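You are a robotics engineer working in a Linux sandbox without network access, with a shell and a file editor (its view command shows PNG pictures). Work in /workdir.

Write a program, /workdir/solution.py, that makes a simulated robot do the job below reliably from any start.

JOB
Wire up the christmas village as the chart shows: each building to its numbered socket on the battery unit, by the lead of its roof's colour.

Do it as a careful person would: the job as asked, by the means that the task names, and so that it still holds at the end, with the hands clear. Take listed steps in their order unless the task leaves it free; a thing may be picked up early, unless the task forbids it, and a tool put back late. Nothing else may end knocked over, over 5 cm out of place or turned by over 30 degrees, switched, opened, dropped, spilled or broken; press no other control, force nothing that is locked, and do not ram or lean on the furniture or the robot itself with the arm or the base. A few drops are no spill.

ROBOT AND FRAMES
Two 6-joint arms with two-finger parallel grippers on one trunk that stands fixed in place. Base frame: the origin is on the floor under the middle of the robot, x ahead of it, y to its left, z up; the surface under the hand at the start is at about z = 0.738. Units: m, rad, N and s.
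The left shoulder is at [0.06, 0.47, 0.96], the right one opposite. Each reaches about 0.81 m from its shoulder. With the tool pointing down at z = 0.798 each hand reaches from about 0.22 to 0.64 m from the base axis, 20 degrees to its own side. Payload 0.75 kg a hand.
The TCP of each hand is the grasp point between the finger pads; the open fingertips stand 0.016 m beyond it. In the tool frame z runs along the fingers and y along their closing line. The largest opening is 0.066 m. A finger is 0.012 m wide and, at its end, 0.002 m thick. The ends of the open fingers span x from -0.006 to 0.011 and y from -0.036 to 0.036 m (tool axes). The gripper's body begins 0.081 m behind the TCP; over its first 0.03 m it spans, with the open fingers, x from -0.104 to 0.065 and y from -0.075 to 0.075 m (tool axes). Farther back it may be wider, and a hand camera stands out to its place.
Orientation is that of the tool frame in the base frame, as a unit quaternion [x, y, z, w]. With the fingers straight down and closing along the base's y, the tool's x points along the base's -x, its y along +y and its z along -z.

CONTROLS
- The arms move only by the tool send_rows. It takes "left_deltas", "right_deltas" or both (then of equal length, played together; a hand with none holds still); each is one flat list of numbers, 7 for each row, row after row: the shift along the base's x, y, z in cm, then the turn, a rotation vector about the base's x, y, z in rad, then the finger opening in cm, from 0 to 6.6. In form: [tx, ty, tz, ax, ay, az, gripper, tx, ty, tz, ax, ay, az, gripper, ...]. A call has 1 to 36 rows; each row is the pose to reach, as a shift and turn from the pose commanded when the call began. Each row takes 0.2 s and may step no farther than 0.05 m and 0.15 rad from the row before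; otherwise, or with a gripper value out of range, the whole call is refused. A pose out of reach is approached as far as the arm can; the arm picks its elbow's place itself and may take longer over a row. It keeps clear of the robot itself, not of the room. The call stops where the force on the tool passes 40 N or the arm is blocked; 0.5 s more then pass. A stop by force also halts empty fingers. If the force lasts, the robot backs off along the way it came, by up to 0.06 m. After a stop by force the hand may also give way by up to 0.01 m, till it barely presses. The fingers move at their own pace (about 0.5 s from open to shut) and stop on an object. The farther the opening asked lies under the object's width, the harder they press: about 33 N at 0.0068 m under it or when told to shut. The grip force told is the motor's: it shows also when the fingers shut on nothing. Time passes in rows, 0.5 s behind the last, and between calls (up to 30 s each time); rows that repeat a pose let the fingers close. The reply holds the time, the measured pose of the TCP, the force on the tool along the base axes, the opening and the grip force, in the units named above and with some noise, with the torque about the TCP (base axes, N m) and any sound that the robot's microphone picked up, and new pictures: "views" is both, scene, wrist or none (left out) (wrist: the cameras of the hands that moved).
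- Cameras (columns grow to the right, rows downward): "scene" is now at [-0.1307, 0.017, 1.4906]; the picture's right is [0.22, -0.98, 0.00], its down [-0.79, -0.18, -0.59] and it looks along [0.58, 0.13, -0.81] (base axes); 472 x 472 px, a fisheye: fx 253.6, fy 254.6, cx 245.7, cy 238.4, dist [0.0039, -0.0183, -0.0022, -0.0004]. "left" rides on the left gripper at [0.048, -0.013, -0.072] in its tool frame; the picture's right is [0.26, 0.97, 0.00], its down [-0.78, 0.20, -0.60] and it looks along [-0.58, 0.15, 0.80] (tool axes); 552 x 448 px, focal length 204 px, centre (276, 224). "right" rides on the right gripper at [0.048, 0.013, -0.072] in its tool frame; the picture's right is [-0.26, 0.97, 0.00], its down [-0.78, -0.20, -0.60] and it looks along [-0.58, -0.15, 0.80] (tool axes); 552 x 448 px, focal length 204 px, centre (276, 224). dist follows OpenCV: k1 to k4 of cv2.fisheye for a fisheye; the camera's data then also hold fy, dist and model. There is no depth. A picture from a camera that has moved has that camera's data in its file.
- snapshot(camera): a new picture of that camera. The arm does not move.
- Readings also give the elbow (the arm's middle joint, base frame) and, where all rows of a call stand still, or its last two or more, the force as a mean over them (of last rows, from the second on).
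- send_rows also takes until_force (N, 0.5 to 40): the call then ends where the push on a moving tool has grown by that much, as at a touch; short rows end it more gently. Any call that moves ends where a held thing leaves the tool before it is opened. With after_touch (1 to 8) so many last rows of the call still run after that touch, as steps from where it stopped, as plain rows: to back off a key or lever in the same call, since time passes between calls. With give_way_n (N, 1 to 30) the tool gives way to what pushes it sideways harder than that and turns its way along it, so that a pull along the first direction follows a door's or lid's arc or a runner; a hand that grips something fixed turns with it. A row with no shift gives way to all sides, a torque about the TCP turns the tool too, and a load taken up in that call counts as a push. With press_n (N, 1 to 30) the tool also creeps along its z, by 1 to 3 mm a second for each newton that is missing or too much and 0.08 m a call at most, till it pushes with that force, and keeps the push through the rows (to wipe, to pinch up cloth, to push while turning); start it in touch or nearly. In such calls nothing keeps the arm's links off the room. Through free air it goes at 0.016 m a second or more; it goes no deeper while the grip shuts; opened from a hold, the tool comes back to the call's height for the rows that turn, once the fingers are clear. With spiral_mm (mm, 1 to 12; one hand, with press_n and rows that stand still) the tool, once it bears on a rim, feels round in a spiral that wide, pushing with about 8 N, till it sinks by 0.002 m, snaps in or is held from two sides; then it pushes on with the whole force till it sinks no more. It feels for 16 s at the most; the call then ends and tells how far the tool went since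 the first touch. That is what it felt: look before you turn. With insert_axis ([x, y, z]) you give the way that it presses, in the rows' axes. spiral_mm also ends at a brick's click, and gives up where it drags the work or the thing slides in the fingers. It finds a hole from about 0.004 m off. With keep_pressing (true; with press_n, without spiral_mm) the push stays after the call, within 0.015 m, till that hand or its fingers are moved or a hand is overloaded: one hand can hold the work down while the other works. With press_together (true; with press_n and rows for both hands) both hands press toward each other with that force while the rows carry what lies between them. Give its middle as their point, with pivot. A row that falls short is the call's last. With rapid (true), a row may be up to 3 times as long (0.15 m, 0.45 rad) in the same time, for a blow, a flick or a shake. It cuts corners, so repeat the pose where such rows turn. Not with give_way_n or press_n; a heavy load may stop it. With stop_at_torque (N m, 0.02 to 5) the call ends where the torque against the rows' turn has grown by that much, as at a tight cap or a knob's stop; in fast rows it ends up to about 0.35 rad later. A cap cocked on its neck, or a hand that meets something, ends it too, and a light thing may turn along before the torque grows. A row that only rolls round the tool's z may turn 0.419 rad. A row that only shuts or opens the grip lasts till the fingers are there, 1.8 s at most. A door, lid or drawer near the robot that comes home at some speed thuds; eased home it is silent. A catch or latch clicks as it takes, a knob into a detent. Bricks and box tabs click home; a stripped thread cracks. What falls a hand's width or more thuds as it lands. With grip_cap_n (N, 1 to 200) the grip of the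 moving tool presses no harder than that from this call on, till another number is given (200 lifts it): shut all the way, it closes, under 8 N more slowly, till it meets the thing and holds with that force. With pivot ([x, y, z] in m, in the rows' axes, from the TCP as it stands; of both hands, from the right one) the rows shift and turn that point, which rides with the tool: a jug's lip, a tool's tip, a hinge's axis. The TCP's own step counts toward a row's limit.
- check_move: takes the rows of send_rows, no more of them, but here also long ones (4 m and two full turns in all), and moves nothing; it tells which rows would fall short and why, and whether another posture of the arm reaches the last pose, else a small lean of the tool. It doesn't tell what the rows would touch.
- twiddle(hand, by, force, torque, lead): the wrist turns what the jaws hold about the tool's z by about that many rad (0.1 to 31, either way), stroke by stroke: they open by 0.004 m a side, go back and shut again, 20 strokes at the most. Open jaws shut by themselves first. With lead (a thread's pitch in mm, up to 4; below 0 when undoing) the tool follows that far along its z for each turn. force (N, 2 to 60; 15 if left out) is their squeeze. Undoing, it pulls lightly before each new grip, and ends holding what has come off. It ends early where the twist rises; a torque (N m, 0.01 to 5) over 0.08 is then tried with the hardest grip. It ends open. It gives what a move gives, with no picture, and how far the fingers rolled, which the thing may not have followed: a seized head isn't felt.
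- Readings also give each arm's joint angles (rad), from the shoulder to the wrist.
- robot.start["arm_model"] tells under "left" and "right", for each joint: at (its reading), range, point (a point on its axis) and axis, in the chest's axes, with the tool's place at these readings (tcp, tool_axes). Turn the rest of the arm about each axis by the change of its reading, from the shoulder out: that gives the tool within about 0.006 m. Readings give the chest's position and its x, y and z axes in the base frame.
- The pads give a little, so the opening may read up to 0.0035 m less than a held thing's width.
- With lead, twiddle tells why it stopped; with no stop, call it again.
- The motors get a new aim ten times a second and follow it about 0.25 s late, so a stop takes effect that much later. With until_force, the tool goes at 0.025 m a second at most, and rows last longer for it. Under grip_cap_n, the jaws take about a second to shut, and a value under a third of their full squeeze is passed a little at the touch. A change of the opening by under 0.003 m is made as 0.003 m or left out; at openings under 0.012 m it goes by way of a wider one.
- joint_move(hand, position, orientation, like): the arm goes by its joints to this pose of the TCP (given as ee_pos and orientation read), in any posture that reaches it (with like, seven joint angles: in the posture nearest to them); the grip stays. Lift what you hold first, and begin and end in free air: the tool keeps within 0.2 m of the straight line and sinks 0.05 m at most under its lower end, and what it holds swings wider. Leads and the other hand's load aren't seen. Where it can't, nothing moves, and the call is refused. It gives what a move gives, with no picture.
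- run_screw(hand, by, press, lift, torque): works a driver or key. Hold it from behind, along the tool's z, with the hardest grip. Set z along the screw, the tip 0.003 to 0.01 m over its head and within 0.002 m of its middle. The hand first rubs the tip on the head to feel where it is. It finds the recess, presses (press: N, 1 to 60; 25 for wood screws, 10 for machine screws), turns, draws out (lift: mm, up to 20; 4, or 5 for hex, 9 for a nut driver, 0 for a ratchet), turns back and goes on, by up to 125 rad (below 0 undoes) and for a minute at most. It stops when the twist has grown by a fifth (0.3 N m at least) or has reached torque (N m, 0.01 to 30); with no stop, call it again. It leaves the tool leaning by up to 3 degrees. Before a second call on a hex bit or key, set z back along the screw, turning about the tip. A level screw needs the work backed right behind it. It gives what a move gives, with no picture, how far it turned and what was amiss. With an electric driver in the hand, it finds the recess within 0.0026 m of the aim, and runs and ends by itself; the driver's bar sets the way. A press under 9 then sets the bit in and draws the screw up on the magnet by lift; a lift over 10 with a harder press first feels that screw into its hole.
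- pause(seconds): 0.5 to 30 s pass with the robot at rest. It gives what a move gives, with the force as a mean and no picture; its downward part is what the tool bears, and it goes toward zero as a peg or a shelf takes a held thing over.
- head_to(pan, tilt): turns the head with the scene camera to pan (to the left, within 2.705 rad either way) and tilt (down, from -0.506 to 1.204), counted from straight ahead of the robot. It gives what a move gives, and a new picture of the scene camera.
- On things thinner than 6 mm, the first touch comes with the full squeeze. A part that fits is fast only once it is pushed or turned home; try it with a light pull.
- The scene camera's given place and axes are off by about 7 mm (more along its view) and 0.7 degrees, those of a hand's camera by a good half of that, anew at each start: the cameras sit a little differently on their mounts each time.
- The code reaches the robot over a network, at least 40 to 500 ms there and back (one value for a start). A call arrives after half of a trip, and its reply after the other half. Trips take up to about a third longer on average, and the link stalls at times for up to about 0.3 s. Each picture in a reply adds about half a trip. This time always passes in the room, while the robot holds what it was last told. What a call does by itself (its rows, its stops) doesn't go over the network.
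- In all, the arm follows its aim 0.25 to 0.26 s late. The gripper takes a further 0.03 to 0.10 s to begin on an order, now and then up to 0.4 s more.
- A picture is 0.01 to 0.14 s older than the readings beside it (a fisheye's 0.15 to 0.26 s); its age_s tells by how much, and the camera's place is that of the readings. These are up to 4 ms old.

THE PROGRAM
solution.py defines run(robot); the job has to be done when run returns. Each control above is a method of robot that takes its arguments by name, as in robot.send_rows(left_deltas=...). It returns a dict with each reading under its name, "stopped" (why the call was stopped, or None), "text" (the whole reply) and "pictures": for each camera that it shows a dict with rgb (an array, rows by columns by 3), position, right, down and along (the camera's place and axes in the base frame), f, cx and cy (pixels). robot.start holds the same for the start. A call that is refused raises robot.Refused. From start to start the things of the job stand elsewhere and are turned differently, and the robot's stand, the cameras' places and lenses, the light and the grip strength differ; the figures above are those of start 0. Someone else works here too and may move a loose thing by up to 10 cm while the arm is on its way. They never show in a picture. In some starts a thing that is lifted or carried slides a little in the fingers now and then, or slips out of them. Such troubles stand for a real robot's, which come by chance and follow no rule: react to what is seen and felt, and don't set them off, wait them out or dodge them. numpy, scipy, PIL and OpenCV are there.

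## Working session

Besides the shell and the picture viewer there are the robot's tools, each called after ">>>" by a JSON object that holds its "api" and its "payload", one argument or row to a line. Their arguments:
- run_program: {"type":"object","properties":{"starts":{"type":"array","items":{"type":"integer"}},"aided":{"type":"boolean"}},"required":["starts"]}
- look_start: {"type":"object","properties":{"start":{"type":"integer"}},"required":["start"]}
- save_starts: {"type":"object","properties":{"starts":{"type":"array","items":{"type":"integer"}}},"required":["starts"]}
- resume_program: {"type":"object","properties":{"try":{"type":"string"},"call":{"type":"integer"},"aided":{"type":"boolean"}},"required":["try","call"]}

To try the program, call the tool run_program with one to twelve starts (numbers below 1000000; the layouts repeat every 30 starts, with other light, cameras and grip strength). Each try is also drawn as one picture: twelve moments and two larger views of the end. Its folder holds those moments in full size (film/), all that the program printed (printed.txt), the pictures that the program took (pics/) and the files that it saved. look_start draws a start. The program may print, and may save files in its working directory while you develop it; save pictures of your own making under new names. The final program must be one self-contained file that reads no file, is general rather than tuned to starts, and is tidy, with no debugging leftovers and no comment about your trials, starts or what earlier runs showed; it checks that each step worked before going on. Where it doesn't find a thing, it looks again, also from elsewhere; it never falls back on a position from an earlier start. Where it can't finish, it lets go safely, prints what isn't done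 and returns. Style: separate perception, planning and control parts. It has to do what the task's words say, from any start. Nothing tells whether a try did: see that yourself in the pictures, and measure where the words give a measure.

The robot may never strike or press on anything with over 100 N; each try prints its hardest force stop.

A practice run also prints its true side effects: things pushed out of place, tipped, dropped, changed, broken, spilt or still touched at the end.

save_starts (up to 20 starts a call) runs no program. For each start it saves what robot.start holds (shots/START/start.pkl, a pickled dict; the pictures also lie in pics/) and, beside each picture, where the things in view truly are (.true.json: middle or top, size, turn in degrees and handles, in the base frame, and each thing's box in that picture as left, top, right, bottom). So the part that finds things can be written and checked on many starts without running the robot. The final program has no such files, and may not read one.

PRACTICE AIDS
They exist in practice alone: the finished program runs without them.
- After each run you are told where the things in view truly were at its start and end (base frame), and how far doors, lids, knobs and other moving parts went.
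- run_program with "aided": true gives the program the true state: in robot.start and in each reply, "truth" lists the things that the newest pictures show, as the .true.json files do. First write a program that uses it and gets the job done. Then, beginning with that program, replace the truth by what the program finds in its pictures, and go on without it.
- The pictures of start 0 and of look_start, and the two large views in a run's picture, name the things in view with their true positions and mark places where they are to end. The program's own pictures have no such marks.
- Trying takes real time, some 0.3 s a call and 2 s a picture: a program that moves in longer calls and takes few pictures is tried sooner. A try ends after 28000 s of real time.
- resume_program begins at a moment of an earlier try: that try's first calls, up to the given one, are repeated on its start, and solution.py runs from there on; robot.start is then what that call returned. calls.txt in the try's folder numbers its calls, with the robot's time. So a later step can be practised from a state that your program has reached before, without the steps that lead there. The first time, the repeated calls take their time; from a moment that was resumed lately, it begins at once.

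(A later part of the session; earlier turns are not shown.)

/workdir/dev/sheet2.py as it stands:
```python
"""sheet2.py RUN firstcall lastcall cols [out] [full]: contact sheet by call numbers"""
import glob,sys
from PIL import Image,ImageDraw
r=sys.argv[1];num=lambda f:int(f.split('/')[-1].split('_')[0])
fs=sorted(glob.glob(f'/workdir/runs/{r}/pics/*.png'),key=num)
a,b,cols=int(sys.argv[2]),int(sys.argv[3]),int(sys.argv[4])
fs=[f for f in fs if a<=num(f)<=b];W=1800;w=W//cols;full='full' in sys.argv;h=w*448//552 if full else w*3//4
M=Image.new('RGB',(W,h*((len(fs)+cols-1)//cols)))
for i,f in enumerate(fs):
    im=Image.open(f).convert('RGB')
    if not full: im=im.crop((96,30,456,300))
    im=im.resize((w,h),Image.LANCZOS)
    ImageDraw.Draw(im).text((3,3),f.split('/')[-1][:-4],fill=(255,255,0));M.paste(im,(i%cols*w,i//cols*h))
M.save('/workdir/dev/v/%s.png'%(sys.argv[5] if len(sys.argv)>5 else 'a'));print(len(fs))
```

View /workdir/dev/v/a.png

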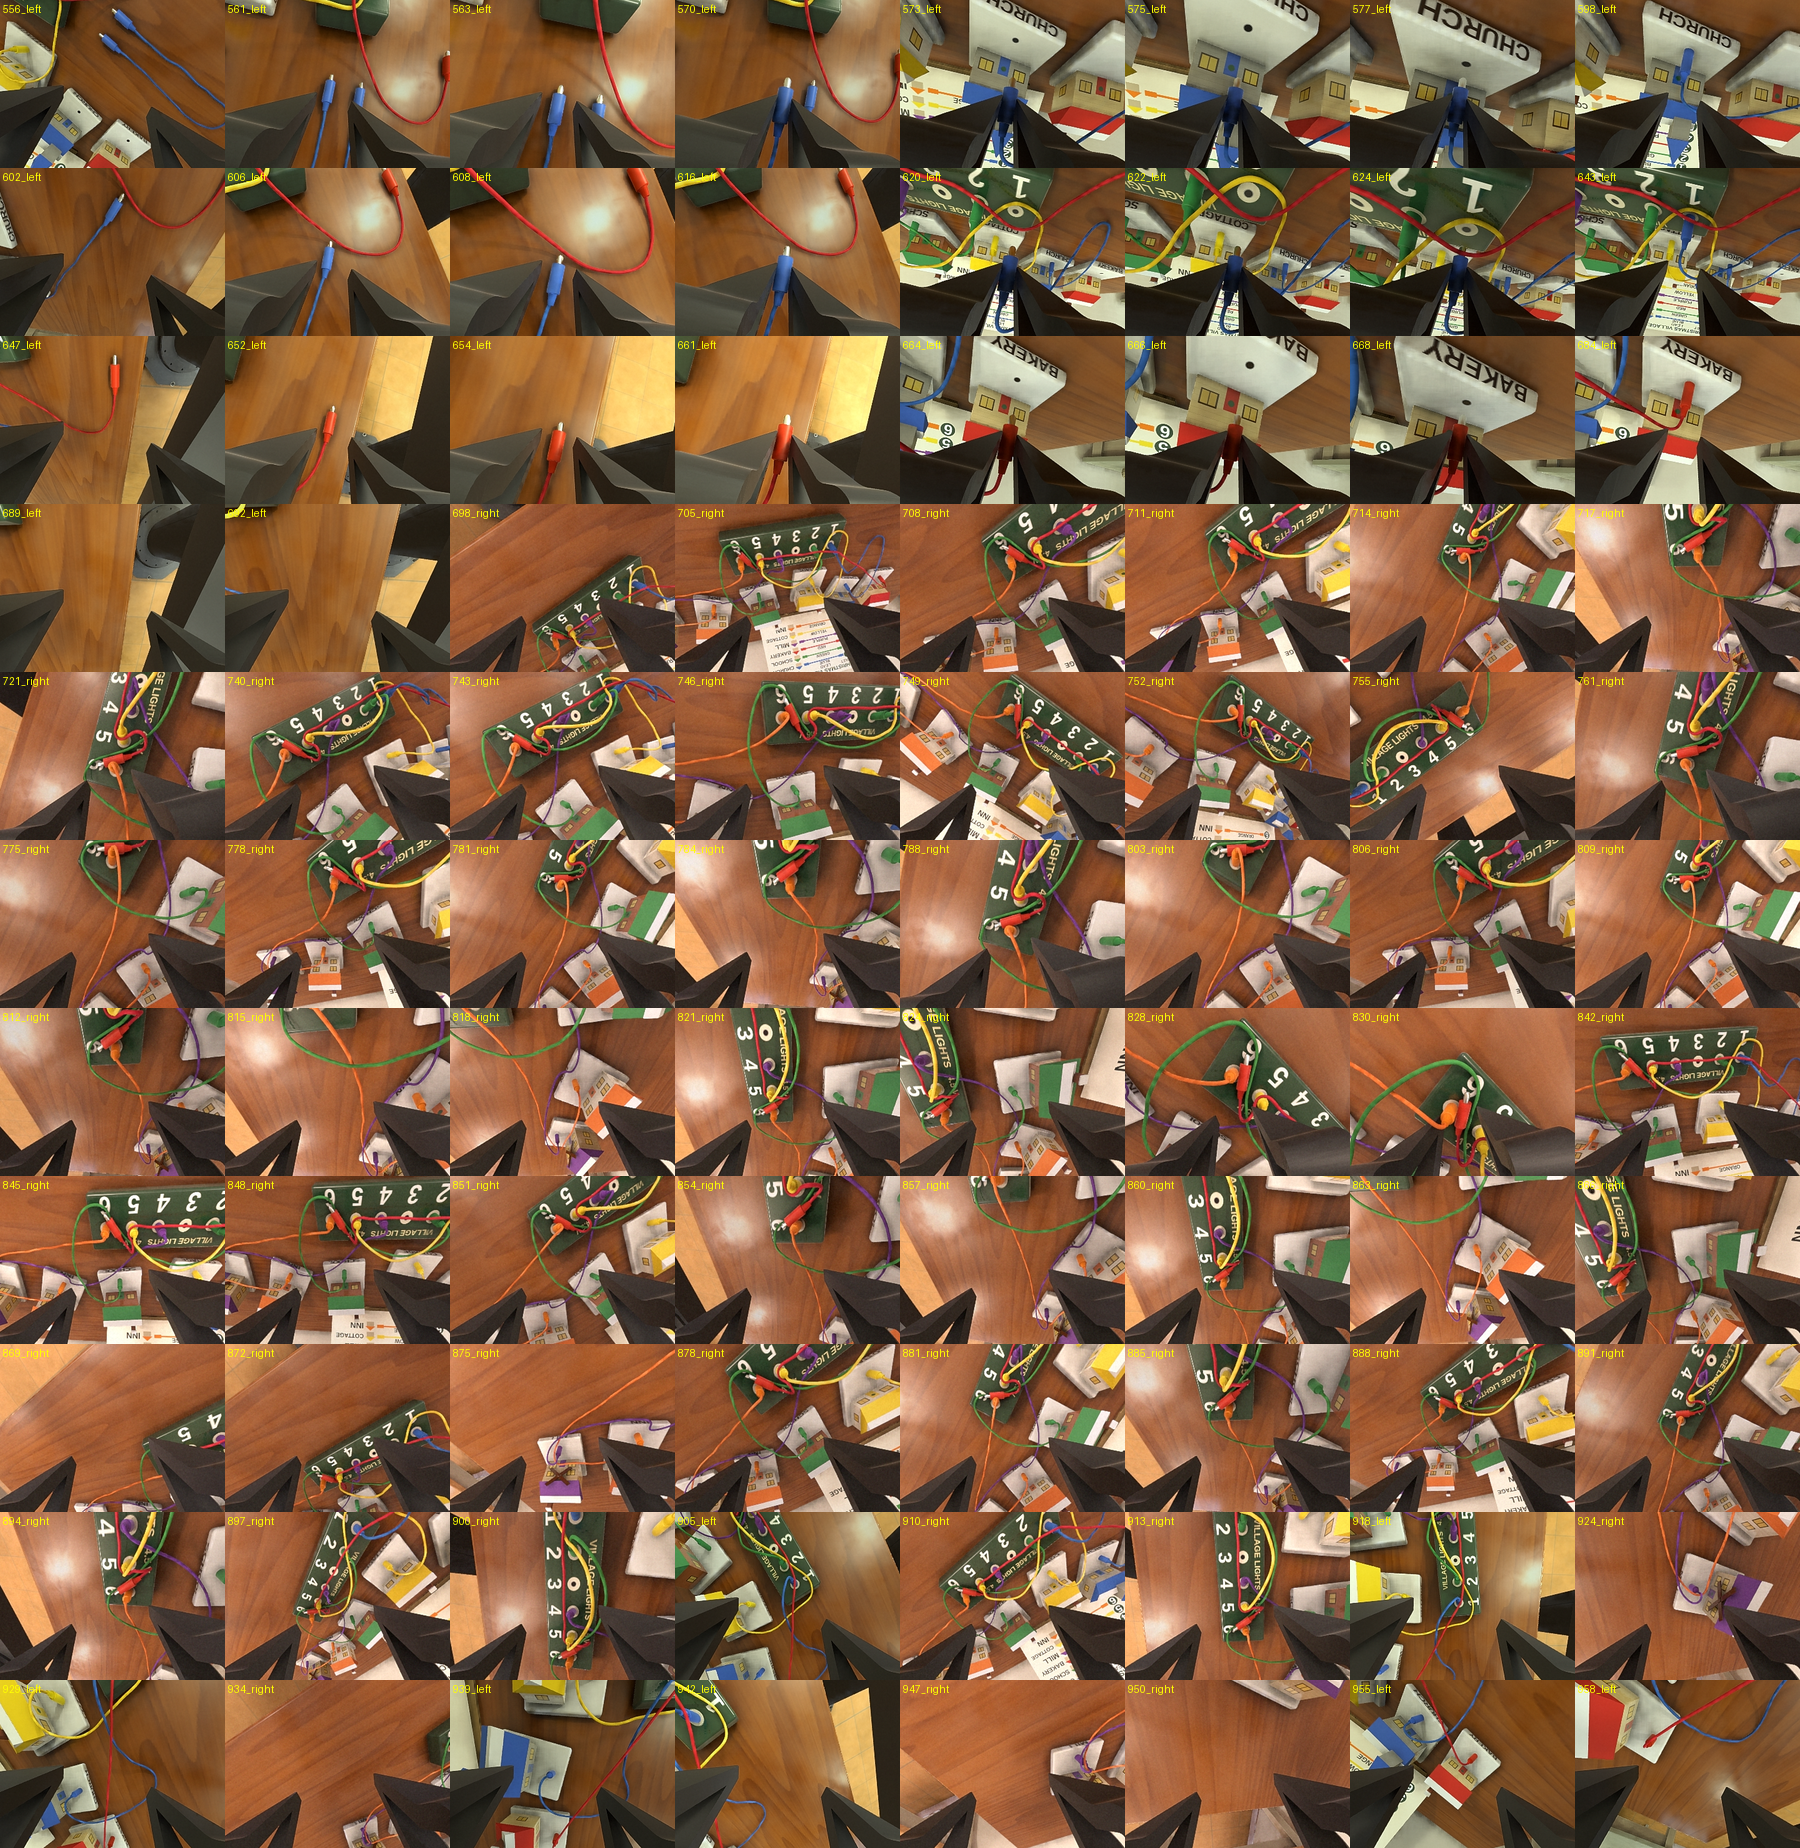

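```bash
cd /workdir; python dev/sheet2.py 064_start233 427 556 6 a; sed -n '478,552p' runs/064_start233/calls.txt | awk '{printf "%s:%s ", $1,$4}'
```

```text
22
478:send_rows 479:snapshot 480:send_rows 481:snapshot 482:send_rows 483:send_rows 484:send_rows 485:send_rows 486:send_rows 487:send_rows 488:send_rows 489:send_rows 490:send_rows 491:send_rows 492:send_rows 493:send_rows 494:send_rows 495:send_rows 496:send_rows 497:send_rows 498:send_rows 499:snapshot 500:send_rows 501:pause 502:send_rows 503:pause 504:snapshot 505:send_rows 506:send_rows 507:pause 508:snapshot 509:send_rows 510:snapshot 511:send_rows 512:send_rows 513:send_rows 514:send_rows 515:send_rows 516:send_rows 517:snapshot 518:send_rows 519:pause 520:snapshot 521:send_rows 522:snapshot 523:send_rows 524:snapshot 525:send_rows 526:send_rows 527:send_rows 528:send_rows 529:send_rows 530:send_rows 531:send_rows 532:send_rows 533:send_rows 534:send_rows 535:send_rows 536:send_rows 537:send_rows 538:send_rows 539:send_rows 540:send_rows 541:send_rows 542:send_rows 543:send_rows 544:snapshot 545:send_rows 546:pause 547:send_rows 548:snapshot 549:send_rows 550:send_rows 551:pause 552:snapshot 
```

View /workdir/dev/v/a.png

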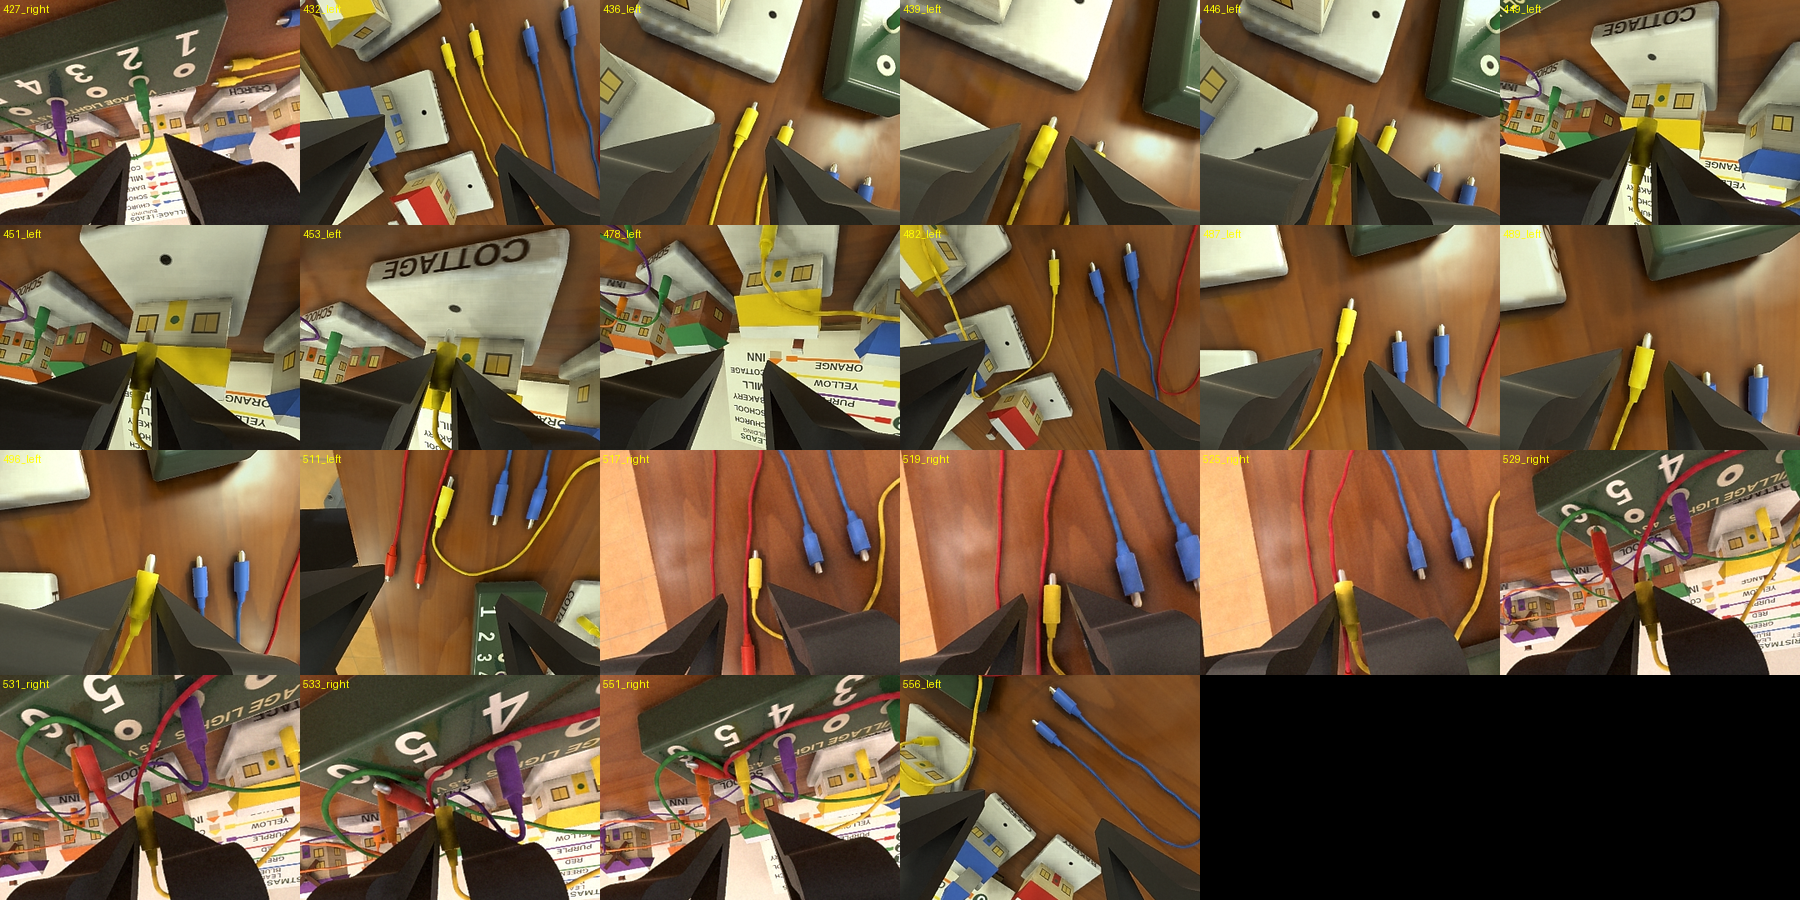

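```bash
cd /workdir; python dev/sheet2.py 064_start236 135 480 8 a;  ls runs/064_start236/pics/*.png | sed 's/.*\///' | sort -n | tail -1
```

```text
66
1110_right.png
```

View /workdir/dev/v/a.png

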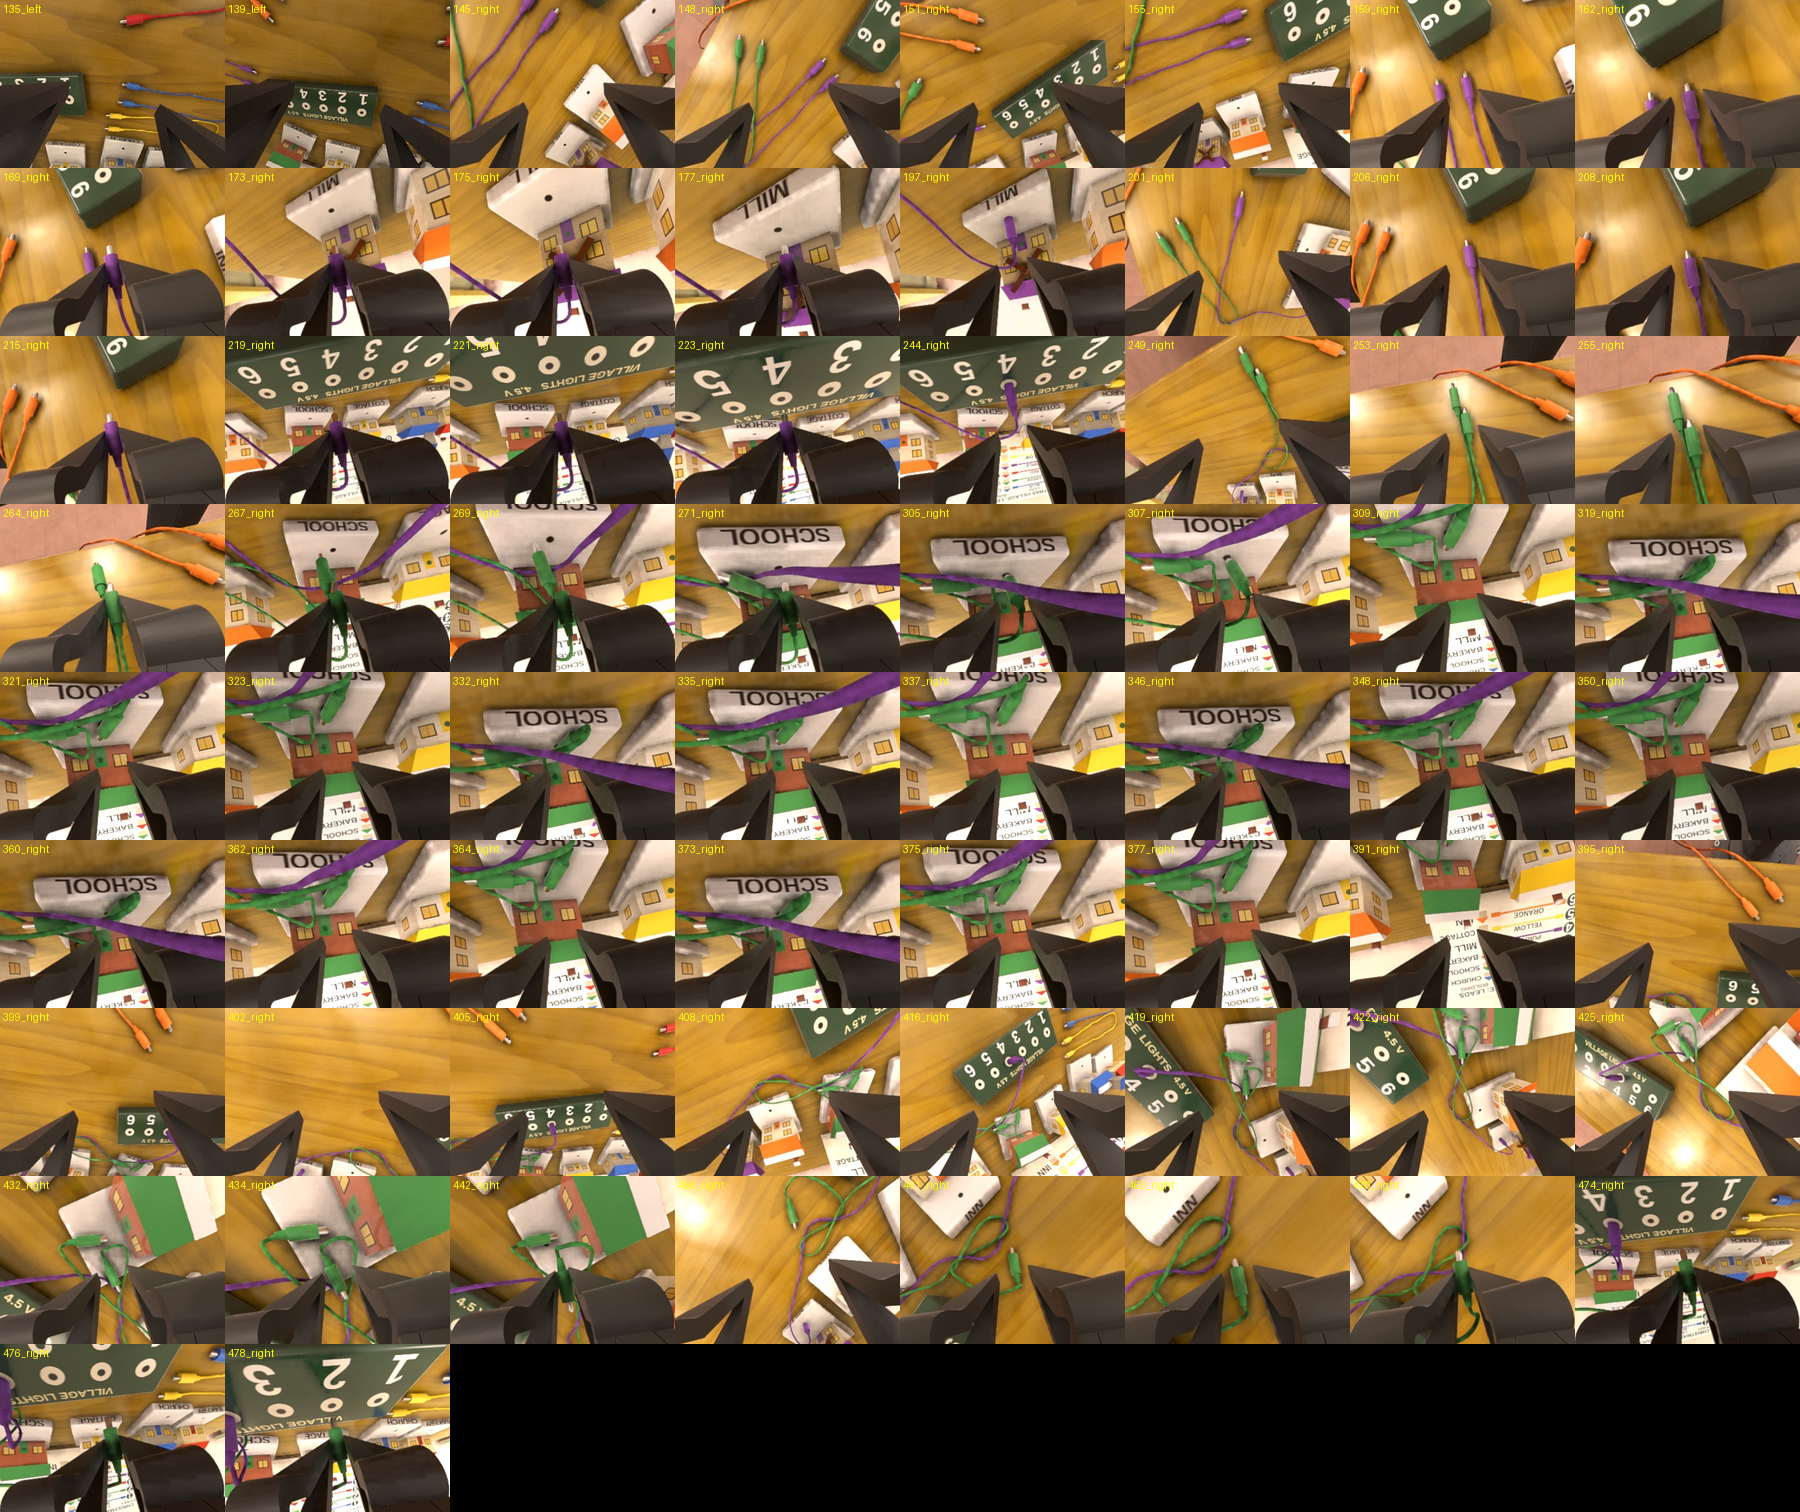

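```bash
cd /workdir; python dev/sheet2.py 064_start251 140 440 8 a;  ls runs/064_start251/pics/*.png | sed 's/.*\///' | sort -n | tail -1
```

```text
55
1759_right.png
```

View /workdir/dev/v/a.png

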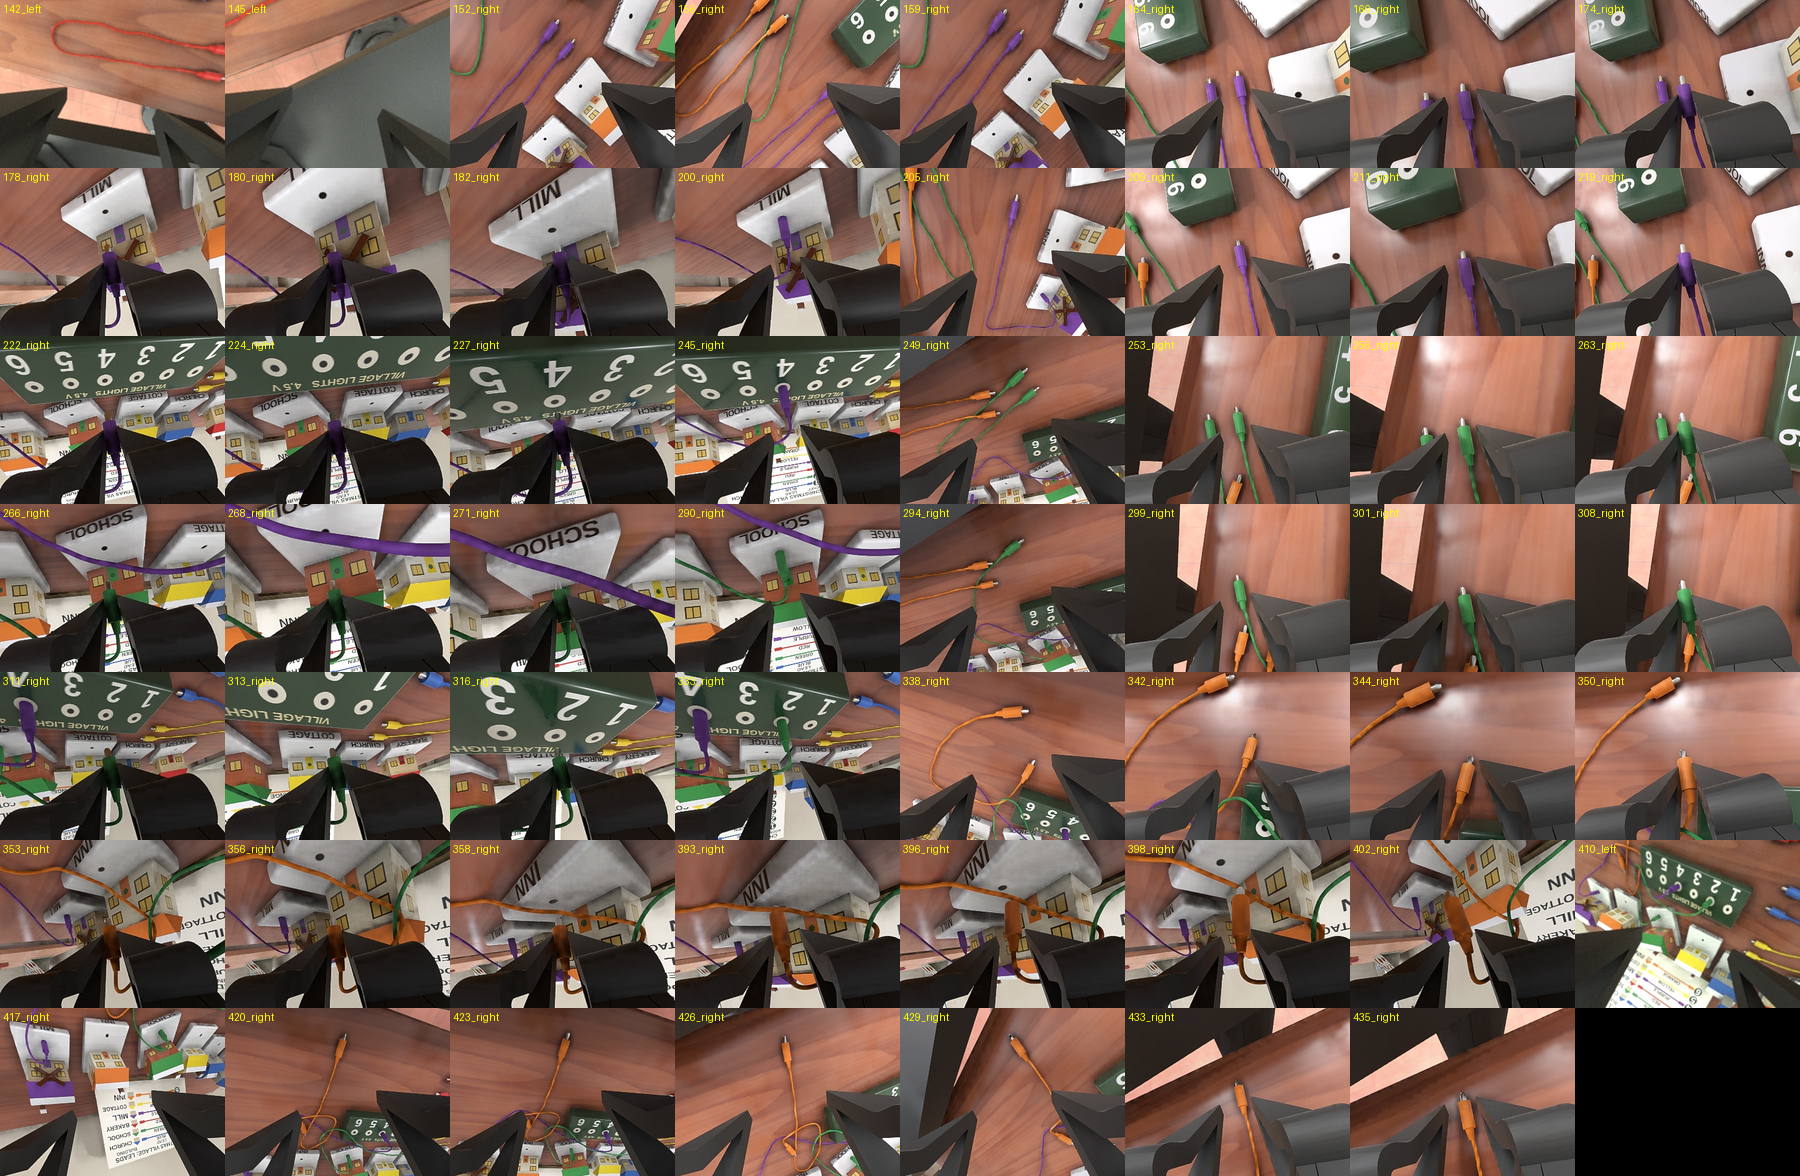

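```bash
cd /workdir; python dev/sheet2.py 064_start251 436 600 7 a
```

```text
37
```

View /workdir/dev/v/a.png

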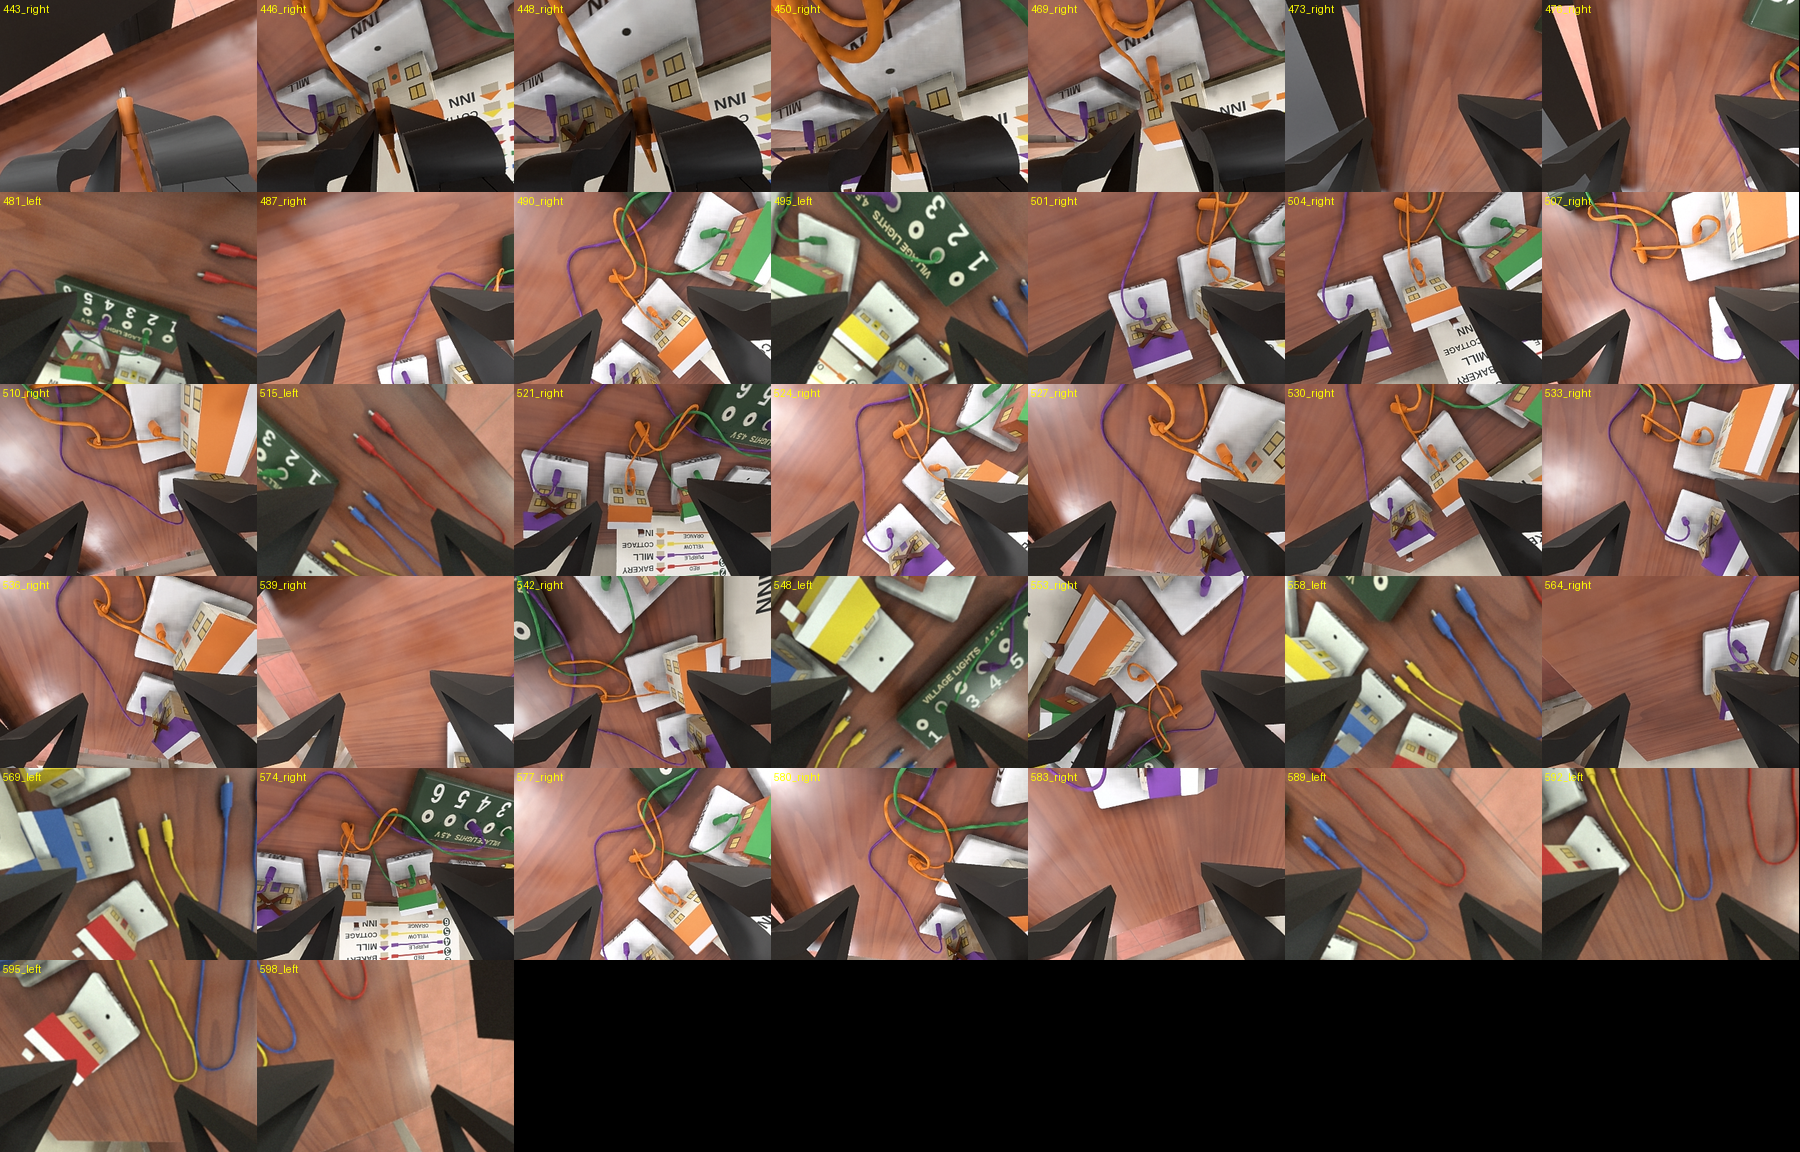

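```bash
cd /workdir; python dev/sheet2.py 064_start236 490 640 7 a
```

```text
23
```

View /workdir/dev/v/a.png

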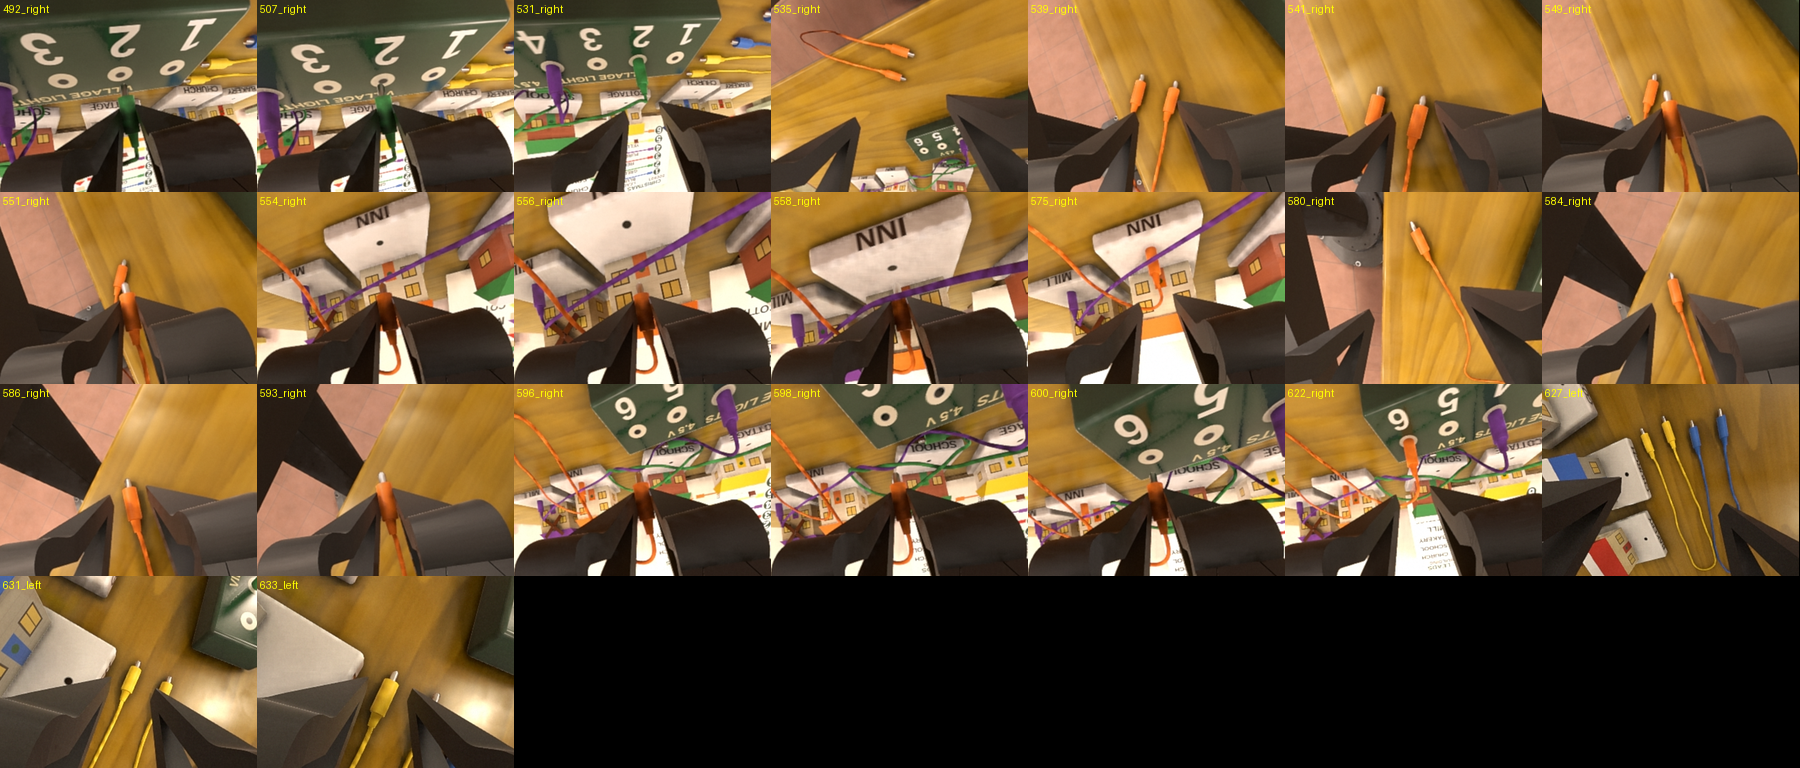

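```bash
cd /workdir; python dev/sheet2.py 064_start236 895 1120 8 a
```

```text
47
```

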